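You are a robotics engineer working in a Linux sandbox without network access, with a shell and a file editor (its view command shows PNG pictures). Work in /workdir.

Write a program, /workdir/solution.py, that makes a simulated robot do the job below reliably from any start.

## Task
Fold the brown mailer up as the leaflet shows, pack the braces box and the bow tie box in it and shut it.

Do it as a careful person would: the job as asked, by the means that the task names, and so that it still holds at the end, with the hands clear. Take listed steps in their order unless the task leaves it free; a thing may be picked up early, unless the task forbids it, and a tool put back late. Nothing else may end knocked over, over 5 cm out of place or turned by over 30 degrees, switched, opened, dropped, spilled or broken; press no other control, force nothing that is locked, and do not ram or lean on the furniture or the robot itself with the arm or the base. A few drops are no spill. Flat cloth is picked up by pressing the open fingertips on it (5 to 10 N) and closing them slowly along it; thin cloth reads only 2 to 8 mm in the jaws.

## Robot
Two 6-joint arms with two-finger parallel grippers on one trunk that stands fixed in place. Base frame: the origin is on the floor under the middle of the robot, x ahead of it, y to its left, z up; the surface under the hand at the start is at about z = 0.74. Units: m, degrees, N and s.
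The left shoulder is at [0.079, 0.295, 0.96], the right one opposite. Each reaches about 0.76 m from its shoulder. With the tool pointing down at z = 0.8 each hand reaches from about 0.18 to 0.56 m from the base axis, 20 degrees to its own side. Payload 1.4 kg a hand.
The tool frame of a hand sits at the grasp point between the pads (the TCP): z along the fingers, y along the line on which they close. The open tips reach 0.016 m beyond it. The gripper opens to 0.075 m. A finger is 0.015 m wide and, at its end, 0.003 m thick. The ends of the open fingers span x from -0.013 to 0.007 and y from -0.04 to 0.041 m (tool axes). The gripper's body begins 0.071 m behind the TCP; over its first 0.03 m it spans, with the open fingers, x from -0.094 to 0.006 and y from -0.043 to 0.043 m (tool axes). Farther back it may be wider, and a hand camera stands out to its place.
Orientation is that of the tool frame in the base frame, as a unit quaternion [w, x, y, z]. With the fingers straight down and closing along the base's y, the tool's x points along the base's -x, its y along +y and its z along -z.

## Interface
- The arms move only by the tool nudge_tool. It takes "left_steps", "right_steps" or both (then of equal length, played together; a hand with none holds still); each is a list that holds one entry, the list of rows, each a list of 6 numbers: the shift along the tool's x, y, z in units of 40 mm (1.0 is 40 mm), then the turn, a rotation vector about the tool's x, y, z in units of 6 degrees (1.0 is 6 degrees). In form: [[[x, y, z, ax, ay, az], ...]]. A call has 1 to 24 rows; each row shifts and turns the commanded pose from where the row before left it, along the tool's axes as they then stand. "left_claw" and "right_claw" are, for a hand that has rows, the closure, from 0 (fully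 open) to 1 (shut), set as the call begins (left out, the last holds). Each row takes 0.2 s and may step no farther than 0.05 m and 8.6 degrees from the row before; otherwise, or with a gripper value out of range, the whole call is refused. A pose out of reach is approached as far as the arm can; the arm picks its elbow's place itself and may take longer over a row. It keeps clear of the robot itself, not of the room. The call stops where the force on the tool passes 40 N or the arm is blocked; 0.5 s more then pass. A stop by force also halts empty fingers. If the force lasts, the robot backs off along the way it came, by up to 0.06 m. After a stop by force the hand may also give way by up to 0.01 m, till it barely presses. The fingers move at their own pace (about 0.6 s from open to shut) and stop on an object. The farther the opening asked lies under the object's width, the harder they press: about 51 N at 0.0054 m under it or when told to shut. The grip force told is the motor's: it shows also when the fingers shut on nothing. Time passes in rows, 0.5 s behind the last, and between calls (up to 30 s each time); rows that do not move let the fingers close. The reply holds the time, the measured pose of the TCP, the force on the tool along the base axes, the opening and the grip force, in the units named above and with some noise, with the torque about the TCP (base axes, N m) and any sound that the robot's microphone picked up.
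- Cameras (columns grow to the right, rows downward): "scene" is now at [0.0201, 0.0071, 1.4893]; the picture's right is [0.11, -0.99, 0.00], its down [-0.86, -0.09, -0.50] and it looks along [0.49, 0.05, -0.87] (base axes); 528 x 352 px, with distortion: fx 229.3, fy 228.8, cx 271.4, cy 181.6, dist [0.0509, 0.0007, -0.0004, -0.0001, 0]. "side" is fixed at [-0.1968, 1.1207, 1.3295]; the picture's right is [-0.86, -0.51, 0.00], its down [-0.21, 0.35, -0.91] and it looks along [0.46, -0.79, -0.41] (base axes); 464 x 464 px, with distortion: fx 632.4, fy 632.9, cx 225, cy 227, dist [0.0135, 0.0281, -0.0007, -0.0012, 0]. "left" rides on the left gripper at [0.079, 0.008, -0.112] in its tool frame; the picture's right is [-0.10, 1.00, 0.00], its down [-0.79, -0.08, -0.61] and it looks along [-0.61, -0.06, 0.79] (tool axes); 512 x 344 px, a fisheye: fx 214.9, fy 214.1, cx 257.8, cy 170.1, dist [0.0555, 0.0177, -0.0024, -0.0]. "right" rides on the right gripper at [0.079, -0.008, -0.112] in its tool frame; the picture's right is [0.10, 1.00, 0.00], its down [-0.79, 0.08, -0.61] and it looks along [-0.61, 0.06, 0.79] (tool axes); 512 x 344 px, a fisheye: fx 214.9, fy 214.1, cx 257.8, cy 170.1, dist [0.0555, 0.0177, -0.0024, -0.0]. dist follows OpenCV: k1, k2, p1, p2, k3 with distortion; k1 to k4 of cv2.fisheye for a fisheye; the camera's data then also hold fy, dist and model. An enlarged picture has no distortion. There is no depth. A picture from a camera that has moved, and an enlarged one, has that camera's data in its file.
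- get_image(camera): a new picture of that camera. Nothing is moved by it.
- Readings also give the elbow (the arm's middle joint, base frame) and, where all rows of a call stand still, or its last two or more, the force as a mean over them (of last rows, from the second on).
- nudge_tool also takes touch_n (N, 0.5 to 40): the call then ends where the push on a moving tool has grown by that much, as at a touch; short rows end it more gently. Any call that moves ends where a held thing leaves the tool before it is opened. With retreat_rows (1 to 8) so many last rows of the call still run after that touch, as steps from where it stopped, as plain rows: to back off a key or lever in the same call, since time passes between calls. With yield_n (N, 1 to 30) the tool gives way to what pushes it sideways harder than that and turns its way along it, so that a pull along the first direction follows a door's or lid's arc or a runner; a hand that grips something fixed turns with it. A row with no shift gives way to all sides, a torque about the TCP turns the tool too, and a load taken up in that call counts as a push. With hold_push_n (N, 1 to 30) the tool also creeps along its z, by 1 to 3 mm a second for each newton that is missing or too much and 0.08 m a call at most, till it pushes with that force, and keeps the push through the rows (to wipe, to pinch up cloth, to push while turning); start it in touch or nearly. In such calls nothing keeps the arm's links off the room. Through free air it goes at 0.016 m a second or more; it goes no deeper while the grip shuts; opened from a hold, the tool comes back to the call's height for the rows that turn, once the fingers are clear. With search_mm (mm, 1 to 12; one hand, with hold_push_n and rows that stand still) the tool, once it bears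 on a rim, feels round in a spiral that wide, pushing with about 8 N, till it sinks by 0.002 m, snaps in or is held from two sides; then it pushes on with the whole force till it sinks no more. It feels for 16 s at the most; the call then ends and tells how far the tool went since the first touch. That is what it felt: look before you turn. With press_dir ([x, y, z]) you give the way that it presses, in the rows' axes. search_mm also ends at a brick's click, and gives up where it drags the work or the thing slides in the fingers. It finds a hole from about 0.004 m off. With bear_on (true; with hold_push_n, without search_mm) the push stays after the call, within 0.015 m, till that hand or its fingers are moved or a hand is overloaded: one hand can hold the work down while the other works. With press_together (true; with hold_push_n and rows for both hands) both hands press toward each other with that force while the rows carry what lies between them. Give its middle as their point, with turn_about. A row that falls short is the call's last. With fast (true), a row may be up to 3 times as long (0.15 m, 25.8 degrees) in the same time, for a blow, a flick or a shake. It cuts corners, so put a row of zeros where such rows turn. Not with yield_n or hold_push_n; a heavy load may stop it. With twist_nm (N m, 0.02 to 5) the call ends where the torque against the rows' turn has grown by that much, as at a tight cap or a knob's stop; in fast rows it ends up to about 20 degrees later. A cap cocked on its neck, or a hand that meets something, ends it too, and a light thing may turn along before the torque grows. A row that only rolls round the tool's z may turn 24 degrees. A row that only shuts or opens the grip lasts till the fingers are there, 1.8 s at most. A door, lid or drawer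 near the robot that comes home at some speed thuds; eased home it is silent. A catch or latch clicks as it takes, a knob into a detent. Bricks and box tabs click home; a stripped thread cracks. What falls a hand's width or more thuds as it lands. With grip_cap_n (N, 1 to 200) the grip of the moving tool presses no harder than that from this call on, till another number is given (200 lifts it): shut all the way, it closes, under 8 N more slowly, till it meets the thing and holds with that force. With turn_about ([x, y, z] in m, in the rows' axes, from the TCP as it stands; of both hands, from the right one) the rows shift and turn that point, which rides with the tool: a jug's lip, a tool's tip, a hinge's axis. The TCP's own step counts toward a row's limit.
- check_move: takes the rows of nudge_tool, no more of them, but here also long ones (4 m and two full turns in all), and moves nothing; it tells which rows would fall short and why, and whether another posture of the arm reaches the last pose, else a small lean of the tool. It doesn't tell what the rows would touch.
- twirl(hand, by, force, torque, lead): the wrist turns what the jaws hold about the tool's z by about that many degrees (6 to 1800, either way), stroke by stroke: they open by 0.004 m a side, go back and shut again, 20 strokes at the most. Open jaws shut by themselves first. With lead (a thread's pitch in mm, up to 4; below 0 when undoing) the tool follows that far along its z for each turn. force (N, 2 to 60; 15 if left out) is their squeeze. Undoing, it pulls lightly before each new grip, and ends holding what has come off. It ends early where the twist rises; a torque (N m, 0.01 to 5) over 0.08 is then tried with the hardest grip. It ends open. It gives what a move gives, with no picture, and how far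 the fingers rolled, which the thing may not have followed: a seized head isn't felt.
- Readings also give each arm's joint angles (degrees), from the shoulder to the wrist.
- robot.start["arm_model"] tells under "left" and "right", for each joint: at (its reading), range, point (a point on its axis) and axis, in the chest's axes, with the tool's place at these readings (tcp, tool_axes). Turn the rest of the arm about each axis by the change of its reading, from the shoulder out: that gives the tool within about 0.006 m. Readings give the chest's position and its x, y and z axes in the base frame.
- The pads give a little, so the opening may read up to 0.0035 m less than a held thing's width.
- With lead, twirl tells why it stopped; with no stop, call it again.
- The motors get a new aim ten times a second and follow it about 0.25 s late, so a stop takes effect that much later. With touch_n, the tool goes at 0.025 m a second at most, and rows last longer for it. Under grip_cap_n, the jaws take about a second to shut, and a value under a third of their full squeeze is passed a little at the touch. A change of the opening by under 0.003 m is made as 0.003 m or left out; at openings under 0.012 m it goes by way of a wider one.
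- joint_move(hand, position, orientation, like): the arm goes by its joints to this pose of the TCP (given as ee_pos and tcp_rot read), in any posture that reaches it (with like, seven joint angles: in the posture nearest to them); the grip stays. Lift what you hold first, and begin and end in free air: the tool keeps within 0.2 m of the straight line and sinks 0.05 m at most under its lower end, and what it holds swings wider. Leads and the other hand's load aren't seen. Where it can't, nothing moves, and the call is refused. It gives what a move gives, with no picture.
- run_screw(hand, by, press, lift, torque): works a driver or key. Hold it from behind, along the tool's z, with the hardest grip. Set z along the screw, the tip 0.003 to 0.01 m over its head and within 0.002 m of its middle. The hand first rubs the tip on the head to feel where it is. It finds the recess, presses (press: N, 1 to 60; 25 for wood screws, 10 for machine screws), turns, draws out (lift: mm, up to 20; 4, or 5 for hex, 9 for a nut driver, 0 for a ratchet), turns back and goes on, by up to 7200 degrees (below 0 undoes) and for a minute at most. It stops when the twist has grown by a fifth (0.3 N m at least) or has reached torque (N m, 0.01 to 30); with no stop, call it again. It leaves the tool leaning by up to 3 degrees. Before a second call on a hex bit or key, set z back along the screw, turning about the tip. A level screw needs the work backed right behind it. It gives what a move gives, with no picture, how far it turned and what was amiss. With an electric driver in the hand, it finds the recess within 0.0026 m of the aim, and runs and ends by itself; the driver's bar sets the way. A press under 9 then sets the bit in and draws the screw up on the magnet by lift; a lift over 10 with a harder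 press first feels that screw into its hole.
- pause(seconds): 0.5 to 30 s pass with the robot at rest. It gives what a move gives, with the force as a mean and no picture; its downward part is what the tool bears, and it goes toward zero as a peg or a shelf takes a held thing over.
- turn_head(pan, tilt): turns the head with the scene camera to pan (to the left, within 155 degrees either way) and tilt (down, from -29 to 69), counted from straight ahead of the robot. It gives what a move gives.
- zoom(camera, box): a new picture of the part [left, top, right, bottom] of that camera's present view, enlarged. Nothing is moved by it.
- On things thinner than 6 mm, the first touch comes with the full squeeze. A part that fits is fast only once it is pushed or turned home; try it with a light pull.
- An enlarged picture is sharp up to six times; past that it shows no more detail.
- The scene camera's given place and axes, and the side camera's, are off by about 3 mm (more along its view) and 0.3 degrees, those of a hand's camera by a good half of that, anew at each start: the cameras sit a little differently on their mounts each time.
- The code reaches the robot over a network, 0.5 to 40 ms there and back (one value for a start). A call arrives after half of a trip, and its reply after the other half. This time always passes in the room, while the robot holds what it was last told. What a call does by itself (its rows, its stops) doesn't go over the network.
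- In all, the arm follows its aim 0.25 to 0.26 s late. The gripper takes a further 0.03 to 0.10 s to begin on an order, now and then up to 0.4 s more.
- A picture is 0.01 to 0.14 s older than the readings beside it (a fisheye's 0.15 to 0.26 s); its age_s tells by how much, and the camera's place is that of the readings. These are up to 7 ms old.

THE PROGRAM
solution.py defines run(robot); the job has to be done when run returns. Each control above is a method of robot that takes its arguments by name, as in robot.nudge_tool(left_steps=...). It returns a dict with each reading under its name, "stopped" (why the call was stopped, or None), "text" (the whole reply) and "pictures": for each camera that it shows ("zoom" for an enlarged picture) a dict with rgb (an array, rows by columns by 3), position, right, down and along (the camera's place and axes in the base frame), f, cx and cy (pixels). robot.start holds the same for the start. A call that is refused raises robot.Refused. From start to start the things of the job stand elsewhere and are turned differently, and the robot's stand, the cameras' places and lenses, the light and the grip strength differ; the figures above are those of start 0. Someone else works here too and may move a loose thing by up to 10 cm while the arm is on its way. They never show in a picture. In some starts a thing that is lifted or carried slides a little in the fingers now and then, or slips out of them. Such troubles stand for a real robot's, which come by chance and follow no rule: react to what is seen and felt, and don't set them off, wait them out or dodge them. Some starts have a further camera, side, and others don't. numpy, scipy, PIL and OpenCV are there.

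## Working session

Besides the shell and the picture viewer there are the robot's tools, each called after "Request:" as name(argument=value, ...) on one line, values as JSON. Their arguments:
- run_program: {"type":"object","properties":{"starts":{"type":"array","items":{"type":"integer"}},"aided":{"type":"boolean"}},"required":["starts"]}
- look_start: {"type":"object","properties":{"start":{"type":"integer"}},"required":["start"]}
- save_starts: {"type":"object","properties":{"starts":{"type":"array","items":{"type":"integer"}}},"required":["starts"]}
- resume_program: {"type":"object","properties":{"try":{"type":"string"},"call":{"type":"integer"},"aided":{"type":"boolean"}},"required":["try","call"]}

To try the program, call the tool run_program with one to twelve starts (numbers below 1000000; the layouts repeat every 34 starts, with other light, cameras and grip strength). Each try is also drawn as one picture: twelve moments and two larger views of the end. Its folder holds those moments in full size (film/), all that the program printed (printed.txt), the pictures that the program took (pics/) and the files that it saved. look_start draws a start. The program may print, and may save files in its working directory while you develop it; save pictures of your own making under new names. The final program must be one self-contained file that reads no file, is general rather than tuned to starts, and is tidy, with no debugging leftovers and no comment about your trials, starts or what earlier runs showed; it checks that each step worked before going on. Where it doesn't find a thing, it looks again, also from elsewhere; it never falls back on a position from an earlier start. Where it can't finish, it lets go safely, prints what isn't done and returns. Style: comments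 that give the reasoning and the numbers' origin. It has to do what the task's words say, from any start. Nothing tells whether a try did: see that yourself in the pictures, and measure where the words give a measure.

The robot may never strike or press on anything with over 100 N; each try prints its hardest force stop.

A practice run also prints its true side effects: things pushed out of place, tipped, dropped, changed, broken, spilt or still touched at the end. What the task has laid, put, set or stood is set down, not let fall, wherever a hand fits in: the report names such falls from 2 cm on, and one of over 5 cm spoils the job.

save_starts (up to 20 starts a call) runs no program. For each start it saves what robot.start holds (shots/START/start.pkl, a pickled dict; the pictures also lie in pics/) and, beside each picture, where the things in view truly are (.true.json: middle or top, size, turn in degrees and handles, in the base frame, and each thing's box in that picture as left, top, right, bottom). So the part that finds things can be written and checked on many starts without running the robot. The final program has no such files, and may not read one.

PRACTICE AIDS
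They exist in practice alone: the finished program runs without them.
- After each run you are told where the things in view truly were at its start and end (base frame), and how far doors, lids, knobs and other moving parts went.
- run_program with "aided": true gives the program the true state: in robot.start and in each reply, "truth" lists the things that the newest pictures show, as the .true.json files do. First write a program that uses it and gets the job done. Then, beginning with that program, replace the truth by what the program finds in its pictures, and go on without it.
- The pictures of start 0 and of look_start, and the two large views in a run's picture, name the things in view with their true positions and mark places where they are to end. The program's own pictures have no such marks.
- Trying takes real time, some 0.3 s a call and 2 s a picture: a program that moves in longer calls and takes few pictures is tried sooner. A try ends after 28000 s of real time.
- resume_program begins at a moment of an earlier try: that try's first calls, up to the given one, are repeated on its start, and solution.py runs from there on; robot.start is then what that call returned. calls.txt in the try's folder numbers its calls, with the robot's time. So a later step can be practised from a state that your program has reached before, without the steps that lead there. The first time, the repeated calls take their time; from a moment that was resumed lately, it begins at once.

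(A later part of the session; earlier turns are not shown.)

```bash
cd /workdir && D=$(ls runs | tail -1) && echo $D && cut -c1-190 runs/$D/log.txt | head -40; grep -n "self.hold(" src/*.py | cut -c1-170
```

```text
125_start88
  track [387.5   0.4 -90.1] [390,0,0 y-90 t0]  
89.5 60 0 20 [ 91.6 -22.2  59.3] 19 [390,0,0 y-90 t0] lt=82 li=97 | [ 91.6 -22.2  59.3] [390,0,0 y-90 t0] lt=82 li=97 | moved 1 
89 60 0 20 [ 90.2 -22.8  59.6] 17 [390,-1,0 y-90 t0] lt=82 li=97 | [ 90.2 -23.3  59.6] [390,-1,0 y-90 t0] lt=82 li=97 | moved 0 
89.2 60 0 20 [ 91.3 -22.5  59.1] 19 [390,-1,0 y-90 t0] lt=82 li=97 | [ 91.3 -22.5  59.2] [390,-1,0 y-90 t0] lt=82 li=97 | moved 1 
88.7 60 0 20 [ 90.8 -22.7  59.1] 20 [391,-2,0 y-90 t0] lt=82 li=97 | [ 90.8 -22.7  59.1] [391,-2,0 y-90 t0] lt=82 li=97 | moved 0 
89.4 60 0 20 [ 92.5 -22.2  59.1] 20 [391,-2,0 y-90 t0] lt=82 li=97 | [ 92.2 -27.1  57.5] [391,-2,0 y-90 t0] lt=83 li=97 | moved 1 
88.4 60 0 20 [ 91.4 -22.4  59.1] 19 [391,-3,0 y-90 t0] lt=83 li=97 | [ 91.4 -22.3  58.8] [391,-3,0 y-90 t0] lt=83 li=97 | moved 0 
89 60 0 20 [ 93.3 -24.5  57.7] 21 [391,-3,0 y-90 t0] lt=83 li=96 | [ 93.3 -24.5  57.7] [391,-3,0 y-90 t0] lt=83 li=96 | moved 0 
88.8 60 0 20 [ 93.8 -23.2  57.8] 20 [391,-3,0 y-90 t0] lt=83 li=96 | [ 92.9 -27.7  57.8] [391,-3,0 y-90 t0] lt=83 li=96 | moved 1 
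88.2 60 0 20 [ 93.  -24.4  57.6] 19 [391,-4,0 y-90 t0] lt=83 li=96 | [ 92.7 -26.7  57.9] [391,-4,0 y-90 t0] lt=83 li=96 | moved 0 
88.6 60 0 20 [ 93.4 -24.3  57.8] 19 [391,-4,0 y-90 t0] lt=83 li=96 | [ 93.4 -24.3  57.8] [391,-4,0 y-90 t0] lt=83 li=96 | moved 0 
89.3 60 0 20 [114.5 -20.7  22.7] -1 [391,-4,0 y-90 t0] lt=83 li=96 | [114.7 -22.   21.9] [391,-4,0 y-90 t0] lt=83 li=96 | moved 2 
88 60 0 20 [ 94.1 -23.5  57.5] 20 [391,-6,0 y-90 t0] lt=83 li=96 | [ 93.3 -25.7  58.2] [391,-6,0 y-90 t0] lt=83 li=96 | moved 1 
src/fold.py:125:        self.hold(OTHER[hand], (25, 5), 20, 3, force=18)
src/fold.py:128:        self.hold(OTHER[hand], (-132, 0), 40, 5)
src/fold.py:172:        self.hold("left", (-10, s * 76), 20, 3)
src/fold.py:199:        self.hold("right", (148, -5), 48, 0, gap=70)
src/fold.py:220:        self.hold("right", (8, 25), 22, 16, 105)
src/fold.py:273:        self.hold(OTHER[hand], (20, 32), 14, 24)
src/fold.py:280:        self.hold("left", (20, 32), 14, 24)
src/fold.py:290:            self.hold("left", (28, 28), 32, 20, force=20)
src/pack.py:59:        self.hold("left", (88, -22), 60, 6, roll=0, force=20, height=RIM)
src/pack.py:83:        self.hold("right", (0, -32), 12, 12, force=22, height=RIM)
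```

```bash
cd /workdir && sed -n 1,175p src/see.py; sed -n 80,120p src/mailer.py; grep -n "def bring" -A32 src/fold.py
```

```text
from arm import *
from mailer import *
# ---
# ---------------------------------------------------------------- Seeing

# The plan view of the table in which things are sought: cells of 4 mm, about a pixel of the head's camera.
GRID = 4
PLAN = np.stack(np.meshgrid(np.arange(100., 900, GRID), np.arange(-800., 800, GRID), indexing="ij"), -1)


def blur(image, width):
    return cv2.GaussianBlur(image, (0, 0), width)


class Camera:
    """A picture with its camera's data, and for each pixel how much it looks like the table and like each thing."""

    def __init__(self, picture):
        self.rgb, self.model, self.dist = picture["rgb"], picture.get("model"), picture.get("dist")
        self.f = vec(picture["f"], picture.get("fy", picture["f"]))
        self.centre = vec(picture["cx"], picture["cy"])
        self.pose = Pose(1000 * np.asarray(picture["position"]),
                         square_up(np.c_[picture["right"], picture["down"], picture["along"]]))
        smooth = blur(self.rgb.astype(np.float32), 0.7) + 2
        red, self.green, blue = smooth.transpose(2, 0, 1)
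        self.green_red, self.blue_red, blue_green = self.green / red, blue / red, blue / self.green
        # Ratios of channels do not change with the light. Green to red is about 0.5 on the table, 0.8 on the
        # card and 1.0 on white; blue to green is 0.7 on the card, 0.9 on white and 1.4 on the blue box.
        reddish = ramp(self.green_red, 0.68, 0.58)
        # Upright card is tinged red by the table, but stays yellower than it: by 0.3 in this measure.
        yellow = np.log(self.green_red) / 4 - np.log(blue_green)
        card = ramp(yellow - np.average(yellow, weights=reddish + 1e-6), 0.11, 0.21)
        self.table = reddish * (1 - card)
        bright = ramp(self.green / np.average(self.green, weights=self.table + 1e-6), 1.1, 1.5)
        self.looks_like = {"mailer": card,
                           "braces box": (1 - reddish) * (1 - card) * ramp(blue_green, 0.78, 0.85) * bright,
                           "bow tie box": (1 - reddish) * ramp(blue_green, 1.02, 1.15)}

    def project(self, points, pose=None):
        """Pixels of points in the base frame, by OpenCV's two lens models."""
        x, y, z = ((pose or self.pose).inv() * np.atleast_2d(points)).T
        d = self.dist
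        if self.model == "fisheye":
            r = np.hypot(x, y) + 1e-9
            t = np.arctan2(r, z)
            k = t * np.polyval([d[3], d[2], d[1], d[0], 1], t * t) / r
            u, v = x * k, y * k
        else:
            u, v = x / np.maximum(z, 1), y / np.maximum(z, 1)
            if d is not None:
                r2 = u * u + v * v
                k = np.polyval([d[4], d[1], d[0], 1], r2)
                u, v = (u * k + 2 * d[2] * u * v + d[3] * (r2 + 2 * u * u),
                        v * k + d[2] * (r2 + 2 * v * v) + 2 * d[3] * u * v)
        return self.centre + self.f * np.c_[u, v]

    def inside(self, uv, border=4):
        return (uv > border).all(-1) & (uv < vec(*self.rgb.shape[1::-1]) - 1 - border).all(-1)

    def sample(self, image, uv):
        return map_coordinates(image, [uv[..., 1], uv[..., 0]], order=1, mode="nearest")

    def cover(self, shape, pose):
        """The share of each pixel that a shape, a list of convex solids, covers at this pose."""
        mask = np.zeros(self.green.shape, np.uint8)
        uv = np.clip(self.project(pose * np.vstack(shape)), -2000, 2000)
        for part in np.split((16 * uv).astype(np.int32), np.cumsum([len(s) for s in shape[:-1]], dtype=int)):
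            cv2.fillConvexPoly(mask, cv2.convexHull(part), 255, cv2.LINE_AA, 4)
        return mask.astype(np.float32) / 255

    def plan(self, image, height):
        """The picture laid out on a level plane, on the grid of PLAN."""
        uv = self.project(np.c_[PLAN.reshape(-1, 2), np.full(PLAN[..., 0].size, height)]).reshape(PLAN.shape)
        return self.sample(image, uv) * self.inside(uv, 1)

    def search(self, name, shape, near=None):
        """The score (0 to 1) and pose at which most of a flat thing's top has its colour and most of its rim is table.

        The rim is a band from 4 to 20 mm round it, which rules out patches of the leaflet. With near, only places
        within 40 mm of that point count.
        """
        allowed = near is None or np.linalg.norm(PLAN - near[:2], axis=-1) < 40
        height, best = TABLE + shape[0][:, 2].max(), (0, None)
        own, table = self.plan(self.looks_like[name], height), self.plan(self.table, height)
        half = int(max(np.hypot(*s[:, :2].T).max() for s in shape) / GRID) + 7
        own, table = (np.pad(layer, half).astype(np.float32) for layer in (own, table))
        for yaw in range(0, 360 if len(shape) > 1 else 180, 6):
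            top = np.zeros((2 * half + 1, 2 * half + 1), np.float32)
            for part in shape:
                cells = np.round((part @ rot(yaw * UP).T)[:, 1::-1] / GRID + half).astype(np.int32)
                cv2.fillConvexPoly(top, cv2.convexHull(cells), 1)
            rim = cv2.dilate(top, np.ones((11, 11))) - cv2.dilate(top, np.ones((3, 3)))
            score = (cv2.matchTemplate(own - table / 4, top / top.sum(), cv2.TM_CCORR).clip(0)
                     * cv2.matchTemplate(table, rim / rim.sum(), cv2.TM_CCORR) * allowed)
            if score.max() > best[0]:
                best = score.max(), on_table(*PLAN[np.unravel_index(score.argmax(), score.shape)], yaw)
        return best

    def fit(self, name, shape, guess):
        """The place near the guess at which a shape covers most of the thing's colour and least table.

        The lamps' sheen on the table gains up to 0.3 as well, so only what is beyond that counts for a place.
        """
        gain, x = self.looks_like[name] - self.table - 0.3, vec(*guess.p[:2], guess.yaw)
        for size in (1, 0.3):
            x = descend(lambda x: -np.vdot(gain, self.cover(shape, on_table(*x))), x, size * vec(6, 6, 4))
        return on_table(*x)


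def descend(cost, x, steps):
    """The nearby minimum of a cost counted in pixels, which has no useful gradient; steps are the first strides."""
    simplex = np.vstack([np.zeros(len(x)), np.eye(len(x))])
    return x + steps * minimize(lambda y: cost(x + steps * y), simplex[0], method="Nelder-Mead",
                                options=dict(initial_simplex=simplex, xatol=0.04, fatol=5)).x


class MailerFit:
    """Rates how well a folded mailer explains an enlarged, and so undistorted, picture from the head.

    The outline should enclose the card's colour, each panel should be evenly lit, and the cut edges, which show
    the dashes of the corrugation, should be busy.
    """

    def __init__(self, cam, near, far):
        rows, columns = cam.green.shape
        self.cam = cam
        self.u = np.float32((np.arange(columns) - cam.centre[0]) / cam.f[0])
        self.v = np.float32((np.arange(rows) - cam.centre[1]) / cam.f[1])[:, None]
        ray = cam.pose.R @ np.stack(np.broadcast_arrays(self.u, self.v, 1), 1)
        x = cam.pose.p[0] + ray[:, 0] * (TABLE - cam.pose.p[2]) / ray[:, 2]
        clear = (x > near) & (x < far)
        # Paper and the room's floor are bluer than card by 0.2 or more in this measure. What else is brown beyond
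        # the table's edge or on the leaflet counts half.
        card, blue = cam.looks_like["mailer"], np.log(cam.blue_red / cam.green_red)
        own = np.percentile(blue[card * (1 + clear) >= np.percentile(card * (1 + clear), 95)], 30)
        self.gain = card * ramp(blue - own, 0.2, 0.12) * (1 + clear) - 1.5
        light = np.log(cam.rgb.astype(np.float32).sum(2) + 24)
        self.shade = blur(light, 0.6)
        # Grain changes the light by under 3 percent from pixel to pixel, the corrugation by 10 or more.
        self.busy = ramp(blur(abs(self.shade - blur(light, 2)), 1), 0.03, 0.1)

    def faces(self, folds, pose):
        """What each pixel shows: 0 for no card, 1 for a cut edge, and from 2 on the panels."""
        cam, poses = self.cam, panel_poses(folds)
        nearness, faces = np.zeros(cam.green.shape, np.float32), np.zeros(cam.green.shape, np.uint8)
        for number, (name, corners) in enumerate(CORNERS.items(), 2):
            frame = cam.pose.inv() * pose * poses[name]
            points, normal = frame * corners, frame.R[:, 2]
            uv = cam.centre + cam.f * points[:, :2] / points[:, 2:]
            (left, top), (right, bottom) = np.clip([uv.min(0), uv.max(0) + 2], 0, faces.shape[::-1]).astype(int)
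            if left == right or top == bottom:
                continue
            window, uv = np.s_[top:bottom, left:right], np.int32(16 * (uv - (left, top)))
            face = np.s_[len(uv) // 2:] if normal @ points[0] < 0 else np.s_[:len(uv) // 2]
            mask = np.zeros_like(faces[window])
            cv2.fillConvexPoly(mask, cv2.convexHull(uv), 1, shift=4)
            cv2.fillConvexPoly(mask, uv[face], number, shift=4)
            # Over a plane, the inverse of the depth is linear in the picture's coordinates.
            a, b, c = np.float32(normal / (normal @ points[face][0]))
            w = np.clip(a * self.u[left:right] + (b * self.v[top:bottom] + c), *np.float32(np.sort(1 / points[:, 2])[[0, -1]]))
            nearest = (w > nearness[window]) & (mask > 0)
            np.copyto(nearness[window], w, where=nearest)
            np.copyto(faces[window], mask, where=nearest)
        return faces

    def cost(self, folds, pose):
        """Sums over the pixels covered; one that is 20 percent off its panel's mean light counts half."""
        faces = self.faces(folds, pose).ravel()
        seen = np.flatnonzero(faces)
        face, shade = faces[seen].astype(int), self.shade.ravel()[seen]
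        off = (shade - (np.bincount(face, shade) / np.bincount(face).clip(1))[face]) / 0.2
        return -np.sum(self.gain.ravel()[seen] + np.where(face == 1, self.busy.ravel()[seen], 1 / (1 + off * off)))

    def shifted(self, folds, pose):
        """The pose slid to where its outline fits best, up to 100 px (over 10 cm) away, in case it has been moved."""


def goods_shape(name):
    length, width, height = GOODS[name]
    return [slab(np.array([(1, 1), (-1, 1), (-1, -1), (1, -1)]) * (length / 2, width / 2), height)]
142:    def bring(self, goal):
143-        """Carries the mailer to a working place by its right side, be that still a flap or a wall by now."""
144-        for _ in range(3):
145-            if self.lies_at(goal):
146-                return
147-            if "right" in self.locked:
148-                self.grip_side("right")
149-                self.shift("right", self.on_side_wall("right", 42, 0, -14, 48)[0], goal)
150-                self.let_go_wall("right")
151-            else:
152-                self.pinch_side("right")
153-                self.shift("right", self.on_flap("right", 0, 35)[0], goal)
154-                self.let_go_side("right")
155-            self.track()
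156-
157-    # ---- Front and back wall
158-
159-    def start_wall(self, wall):
160-        """Makes a wall stand some 25 degrees off the table, so that a finger gets behind it.
161-
162-        The crease is bent from its other side: the left hand keeps the wall on the table while the right tips the
163-        floor up to 64 degrees by its side flap. The left lets go on the way down, as the crease goes slack.
164-        """
165-        s = 1 if wall == "back" else -1
166-        grip = dict(lean=8 + 22 * s, y=10)
167-
168-        def tipped(*angles):
169-            flat = self.on_flap("right", 0, 38, **grip)[0]
170-            return [turn_about(self.box * (0, s * 56.5, CARD / 2), self.box.R @ (-s * a, 0, 0)) * flat for a in angles]
171-
172-        self.hold("left", (-10, s * 76), 20, 3)
173-        self.pinch_side("right", **grip)
174-        self.go("right", *tipped(*range(0, 65, 8)), step=10)
```

```bash
cd /workdir && ls && wc -l src/*.py && cat src/pack.py
```

```text
baseline_095.py
dev
geo.py
log.txt
pics
runs
shots
solution.py
src
src_bak10
src_bak11
src_bak12
src_bak13
src_bak9
start0
v
   232 src/arm.py
   437 src/fold.py
   113 src/geom.py
   470 src/job.py
    84 src/mailer.py
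   216 src/pack.py
   354 src/see.py
  1906 total
from fold import *
# ---
# ---------------------------------------------------------------- Packing, shutting and the order of the work

TRIES = 3


class Packer(Folder):
    def is_packed(self, name):
        """Whether the box's colour shows in the mailer's mouth: lying flat in there, it fills about 0.3 of it."""
        mouth = self.view.cover([slab([(80, 50), (-80, 50), (-80, -50), (80, -50)], 0)], self.box.shifted(RIM * UP))
        log('  share', name, round(np.average(self.view.looks_like[name], weights=mouth), 2))  # DEV
        return np.average(self.view.looks_like[name], weights=mouth) > 0.1

    def pack(self, name, height):
        """Lays a box in the middle of the mailer, on whatever is there up to this height.

        It travels low as far as the mailer's side, crosses 18 mm above the rim and 15 mm toward the front, where
        the gripper clears the lid, and is let go only once it bears on its support. The jaws then open by no more
        than they need, for want of room.
        """
        self.find_goods(name)
        side, over = 230 * np.sign((self.box.inv() * self.goods[name].p)[0]), RIM + 18
        stops = [(side, -15, 16), (side, -15, over), (0, -15, over), (0, 3, over), (0, 3, height + 10), (0, 3, height + 1)]
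        hand, grasp, route = self.pick(name, [[self.box * Pose(stop, rot((4, 0, 0))) for stop in stops]])
        arm, ways = self.arms[hand], [stop * grasp for stop in route]
        done = (self.carry(hand, name, arm.aim.shifted(16 * UP), *ways[:4], step=20)
                and self.carry(hand, name, ways[4], (ways[5], -2 * UP), step=6))
        log('  down', done, hand, arm.gap, self.finger_place(hand), T(), R.T[name]['centre'], R.T[name]['tilt'])  # DEV
        if not done:
            self.lower(hand, name)
        self.go(hand, arm.aim, gap=GOODS[name][1] + 7)
        high = arm.aim.shifted((ways[3].p[2] + 20 - arm.aim.p[2]) * UP)
        way_out = ways[2:0:-1] if abs(self.finger_place(hand)[0]) < 150 else []  # from over the mailer, the way it came
        self.go(hand, high, *[way.shifted(20 * UP) for way in way_out], step=15)
        self.rest(hand)

    def fork(self, lid, radius, gap=75, lean=14, push=(0, 0, 0)):
        """The waypoint with the far finger behind the lid, radius from its hinge, and the near one before the tuck flap.

        While the lid leans back farther than the finger, it is the lid's top edge that bears on the finger's flank.
        """
        frame = panel_poses({"back": 89, "lid": lid})["lid"]
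        spot = frame * (5, 117.5 + radius, 0)
        if lid < lean:
            spot = frame * (5, 227.2, 0) + (109.7 - radius) * vec(0, sin(lean), -cos(lean))
        pose, push = self.way("right", spot, 15, lean, roll=90, push=push)
        return pose.shifted(self.box.R @ rot((0, 15, 0)) @ rot((lean, 0, 0)) @ (0, -gap / 2, 0)), push

    def close_lid(self):
        """Shuts the lid with the wings inside the side walls and the tuck flap inside the front wall.

        The 53 mm tuck flap on the 110 mm lid sweeps a circle of 122 mm, which is wider than the mouth. So at 51
        degrees, just before it would land on the front wall, the jaws close and curl it in; they open again once its
        edge is inside, at 71 degrees. The left hand meanwhile presses on the side wall's top, out of the wing's way.
        """
        k = ('B', 'lid', 'tuck', 'rw', 'lw', 'F')  # DEV
        arm = self.arms["right"]
        self.hold("left", (88, -22), 60, 6, roll=0, force=20, height=RIM)
        if self.finger_place("left")[2] < RIM - 16:  # twice what the fingers flex under this force
            raise Stopped("the hand slipped off the side wall")
        pose, push = self.fork(-48, 92)
        self.approach("right", (pose.shifted(self.box.R @ (0, 10, 0)), push), gap=75, back=70, up=35)
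        self.go("right", *[self.fork(lid, radius, 75, lean, (0, -2 * cos(lid), -2 * sin(lid))) for lid, radius, lean in
                           ((-26, 85, 12), (0, 85, 8), (15, 88, 2), (30, 88, -2), (44, 84, -2), (51, 68, 3))], step=10)
        log('  over', T(*k), arm.force)  # DEV
        # The flap's edge has only a few mm to spare here, so most of the lag that is read is added to the next aim.
        offset = np.zeros(3)
        for lid, radius, gap, lean in ((51, 67, 58, 4), (51, 66, 44, 6), (57, 66, 44, 12), (64, 66, 44, 19),
                                       (71, 66, 44, 24), (76, 66, 49, 14), (80, 68, 56, 5), (84, 72, 70, -2)):
            pose, push = self.fork(lid, radius, gap, lean, -4 * UP)
            self.go("right", (pose.shifted(offset), push), gap=gap, step=6, turn=4)
            miss = pose * TIP - arm.pose * TIP
            offset[:2] += 0.7 * miss[:2]
            log('  ', lid, T(*k), arm.force, round(arm.gap), miss)  # DEV
        self.release("left")
        self.go("right", self.fork(90, 75, 75, -5, -10 * UP), gap=75, step=6)
        self.folds.update(lid=90, tuck=90)
        self.withdraw("right", back=30, up=70)
        log('  tucked', T(*k))  # DEV
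        # The flap's friction holds the lid only when it is right home, so it gets a last push near its front edge.
        self.track()
        self.hold("right", (0, -32), 12, 12, force=22, height=RIM)
        self.wait(3)
        log('  pressed home', T(*k))  # DEV
        self.release("right")
        log('  end', T(*k))  # DEV

    def is_shut(self):
        """Whether the lid is evenly lit over the whole 113 mm of the mouth, along two strips near its sides.

        Seen from the head, each 10 degrees that it stands open leave a dark band of 10 mm along the front wall.
        """
        x, y = np.meshgrid(np.r_[-75:-67, 68:76], np.arange(-70.0, 70))
        uv = self.view.project(self.box * np.c_[x.ravel(), y.ravel(), np.full(x.size, RIM)]).reshape(*x.shape, 2)
        light, card = (self.view.sample(image, uv) for image in (self.view.green, self.view.looks_like["mailer"]))
        lit = (card * ramp(light / np.median(light[40:100], 0), 0.7, 0.9)).sum(0).mean()
        log('  lit', round(lit, 1))  # DEV
        return self.folds["lid"] > 30 and lit > 107.5

    # ---- Checking and trying again

    def clear_hands(self):
        """After a mishap: lets go and backs each hand out along its fingers, the one that holds the work down last.

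        The moves are short and each may fail, so that a finger that is caught on the card can work itself free.
        """
        for hand in sorted(HANDS, key=lambda h: -self.arms[h].push[2]):
            arm = self.arms[hand]
            if (arm.pose * TIP)[2] < TABLE + 240:  # lower than at rest
                with suppress(Stopped):
                    self.go(hand, arm.aim)
                    if 1 < arm.gap < 60:
                        self.go(hand, arm.aim, gap=arm.gap + 15)
                for _ in range(2):
                    with suppress(Stopped):
                        self.go(hand, arm.aim * Pose((0, 0, -30)), step=10)
                for _ in range(3):
                    with suppress(Stopped):
                        self.go(hand, arm.aim.shifted(30 * UP))
            self.rest(hand)

    def insist(self, step, *arguments):
        """Repeats a step on the flat blank that checks its own result."""
        for _ in range(TRIES - 1):
            try:
                return step(*arguments)
            except Stopped as trouble:  # DEV
                log('  TROUBLE', trouble, where_from(trouble))  # DEV
                self.clear_hands()  # DEV
                self.find_blank()  # DEV
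            except Stopped:
                self.clear_hands()
                self.find_blank()
        return step(*arguments)

    def achieve(self, done, place, creases, step, *arguments):
        """Repeats a step at its working place until it is done; the creases that it moves are measured after each try."""
        for _ in range(TRIES):
            if done():
                return
            try:
                if self.folds.get("tuck", 0) < 45:  # after that the goods are due to be packed
                    self.keep_clear()
                if place:
                    self.bring(on_table(place, 0, -90))
                step(*arguments)
            except Stopped as trouble:  # DEV
                log('  TROUBLE', trouble, where_from(trouble))  # DEV
                self.clear_hands()  # DEV
            except Stopped:
                self.clear_hands()
            self.track(*creases)
        if not done():
            raise Stopped(f"it did not hold in {TRIES} tries")

    def bend(self, crease, least, place, others, step, *arguments):
        """Repeats a step until the crease is measured at this angle or more."""
        try:
            self.achieve(lambda: self.folds.get(crease, 0) >= least, place, [crease, *others], step, *arguments)
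        except Stopped:
            if self.folds.get(crease, 0) < 0.9 * least:  # the later folds pull in one that stays a few degrees short
                raise

    def steps(self):
        """The whole job, as (aim, method, its arguments).

        Each least angle is what its fold should leave, less the 5 to 8 degrees by which the head may misjudge it.
        """
        yield "find the blank and the goods", self.survey
        yield "calibrate the arms", self.insist, self.calibrate
        for name in GOODS:
            yield f"clear the {name} from the working place", self.insist, self.park, name
        yield "slide the blank to the working place", self.insist, self.place_blank
        # The errors change with posture, so a second series is taken where the work is done.
        yield "calibrate the arms there", self.insist, self.calibrate

        near, far = self.work_place(AHEAD["back"]).p[0], self.work_place().p[0]
        yield "lift a side flap's edge", self.bend, "right wall top", 18, None, [], self.cock_side, "right"
        yield "start the front wall", self.bend, "front", 17, far, [], self.start_wall, "front"
        yield "start the back wall", self.bend, "back", 17, near, ["right wall top"], self.start_wall, "back"
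        ears = {wall: [f"{hand} {wall} ear" for hand in HANDS] for wall in ("front", "back")}
        yield "raise the back wall", self.bend, "back", 84, near, ["lid", *ears["back"]], self.fold_back
        yield "raise the front wall", self.bend, "front", 78, AHEAD["front"], ears["front"], self.fold_front
        for wall, least in (("front", 78), ("back", 84)):
            for hand, ear in zip(HANDS, ears[wall]):
                yield f"fold the {ear}", self.bend, ear, 76, AHEAD[wall], [wall], self.turn_ear, hand, wall
            yield f"square the {wall} wall", self.bend, wall, least, AHEAD[wall], [], self.square_wall, wall
        for hand, place in (("right", AHEAD["back"]), ("left", AHEAD["side"])):
            creases = [f"{hand} {part}" for part in ("outer wall", "wall top", "inner wall")]
            yield f"lock the {hand} wall", self.achieve, lambda: hand in self.locked, place, creases, self.fold_side, hand
        place = AHEAD["lid"]
        for hand in ("right", "left"):
            yield f"fold the {hand} wing", self.bend, f"{hand} wing", 86, place, ["lid"], self.fold_wing, hand
        yield "fold the tuck flap", self.bend, "tuck", 76, place, [], self.fold_tuck

        height = CARD
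        for name in GOODS:
            yield f"pack the {name}", self.achieve, lambda: self.is_packed(name), place, [], self.pack, name, height
            height += GOODS[name][2]
        yield "shut the lid", self.achieve, self.is_shut, place, ["lid"], self.close_lid


def run(robot):
    job = Packer(robot)
    steps = job.steps()
    for aim, step, *arguments in steps:
        try:
            step(*arguments)
        except Exception as trouble:  # whatever went wrong, the hands must not stay on the work
            with suppress(Stopped):
                job.clear_hands()
            rest = ", ".join(later for later, *_ in steps)
            print(f"Could not {aim}: {trouble}." + (f" Not done either: {rest}." if rest else ""))
            return
    print("The mailer is folded, packed and shut.")
```

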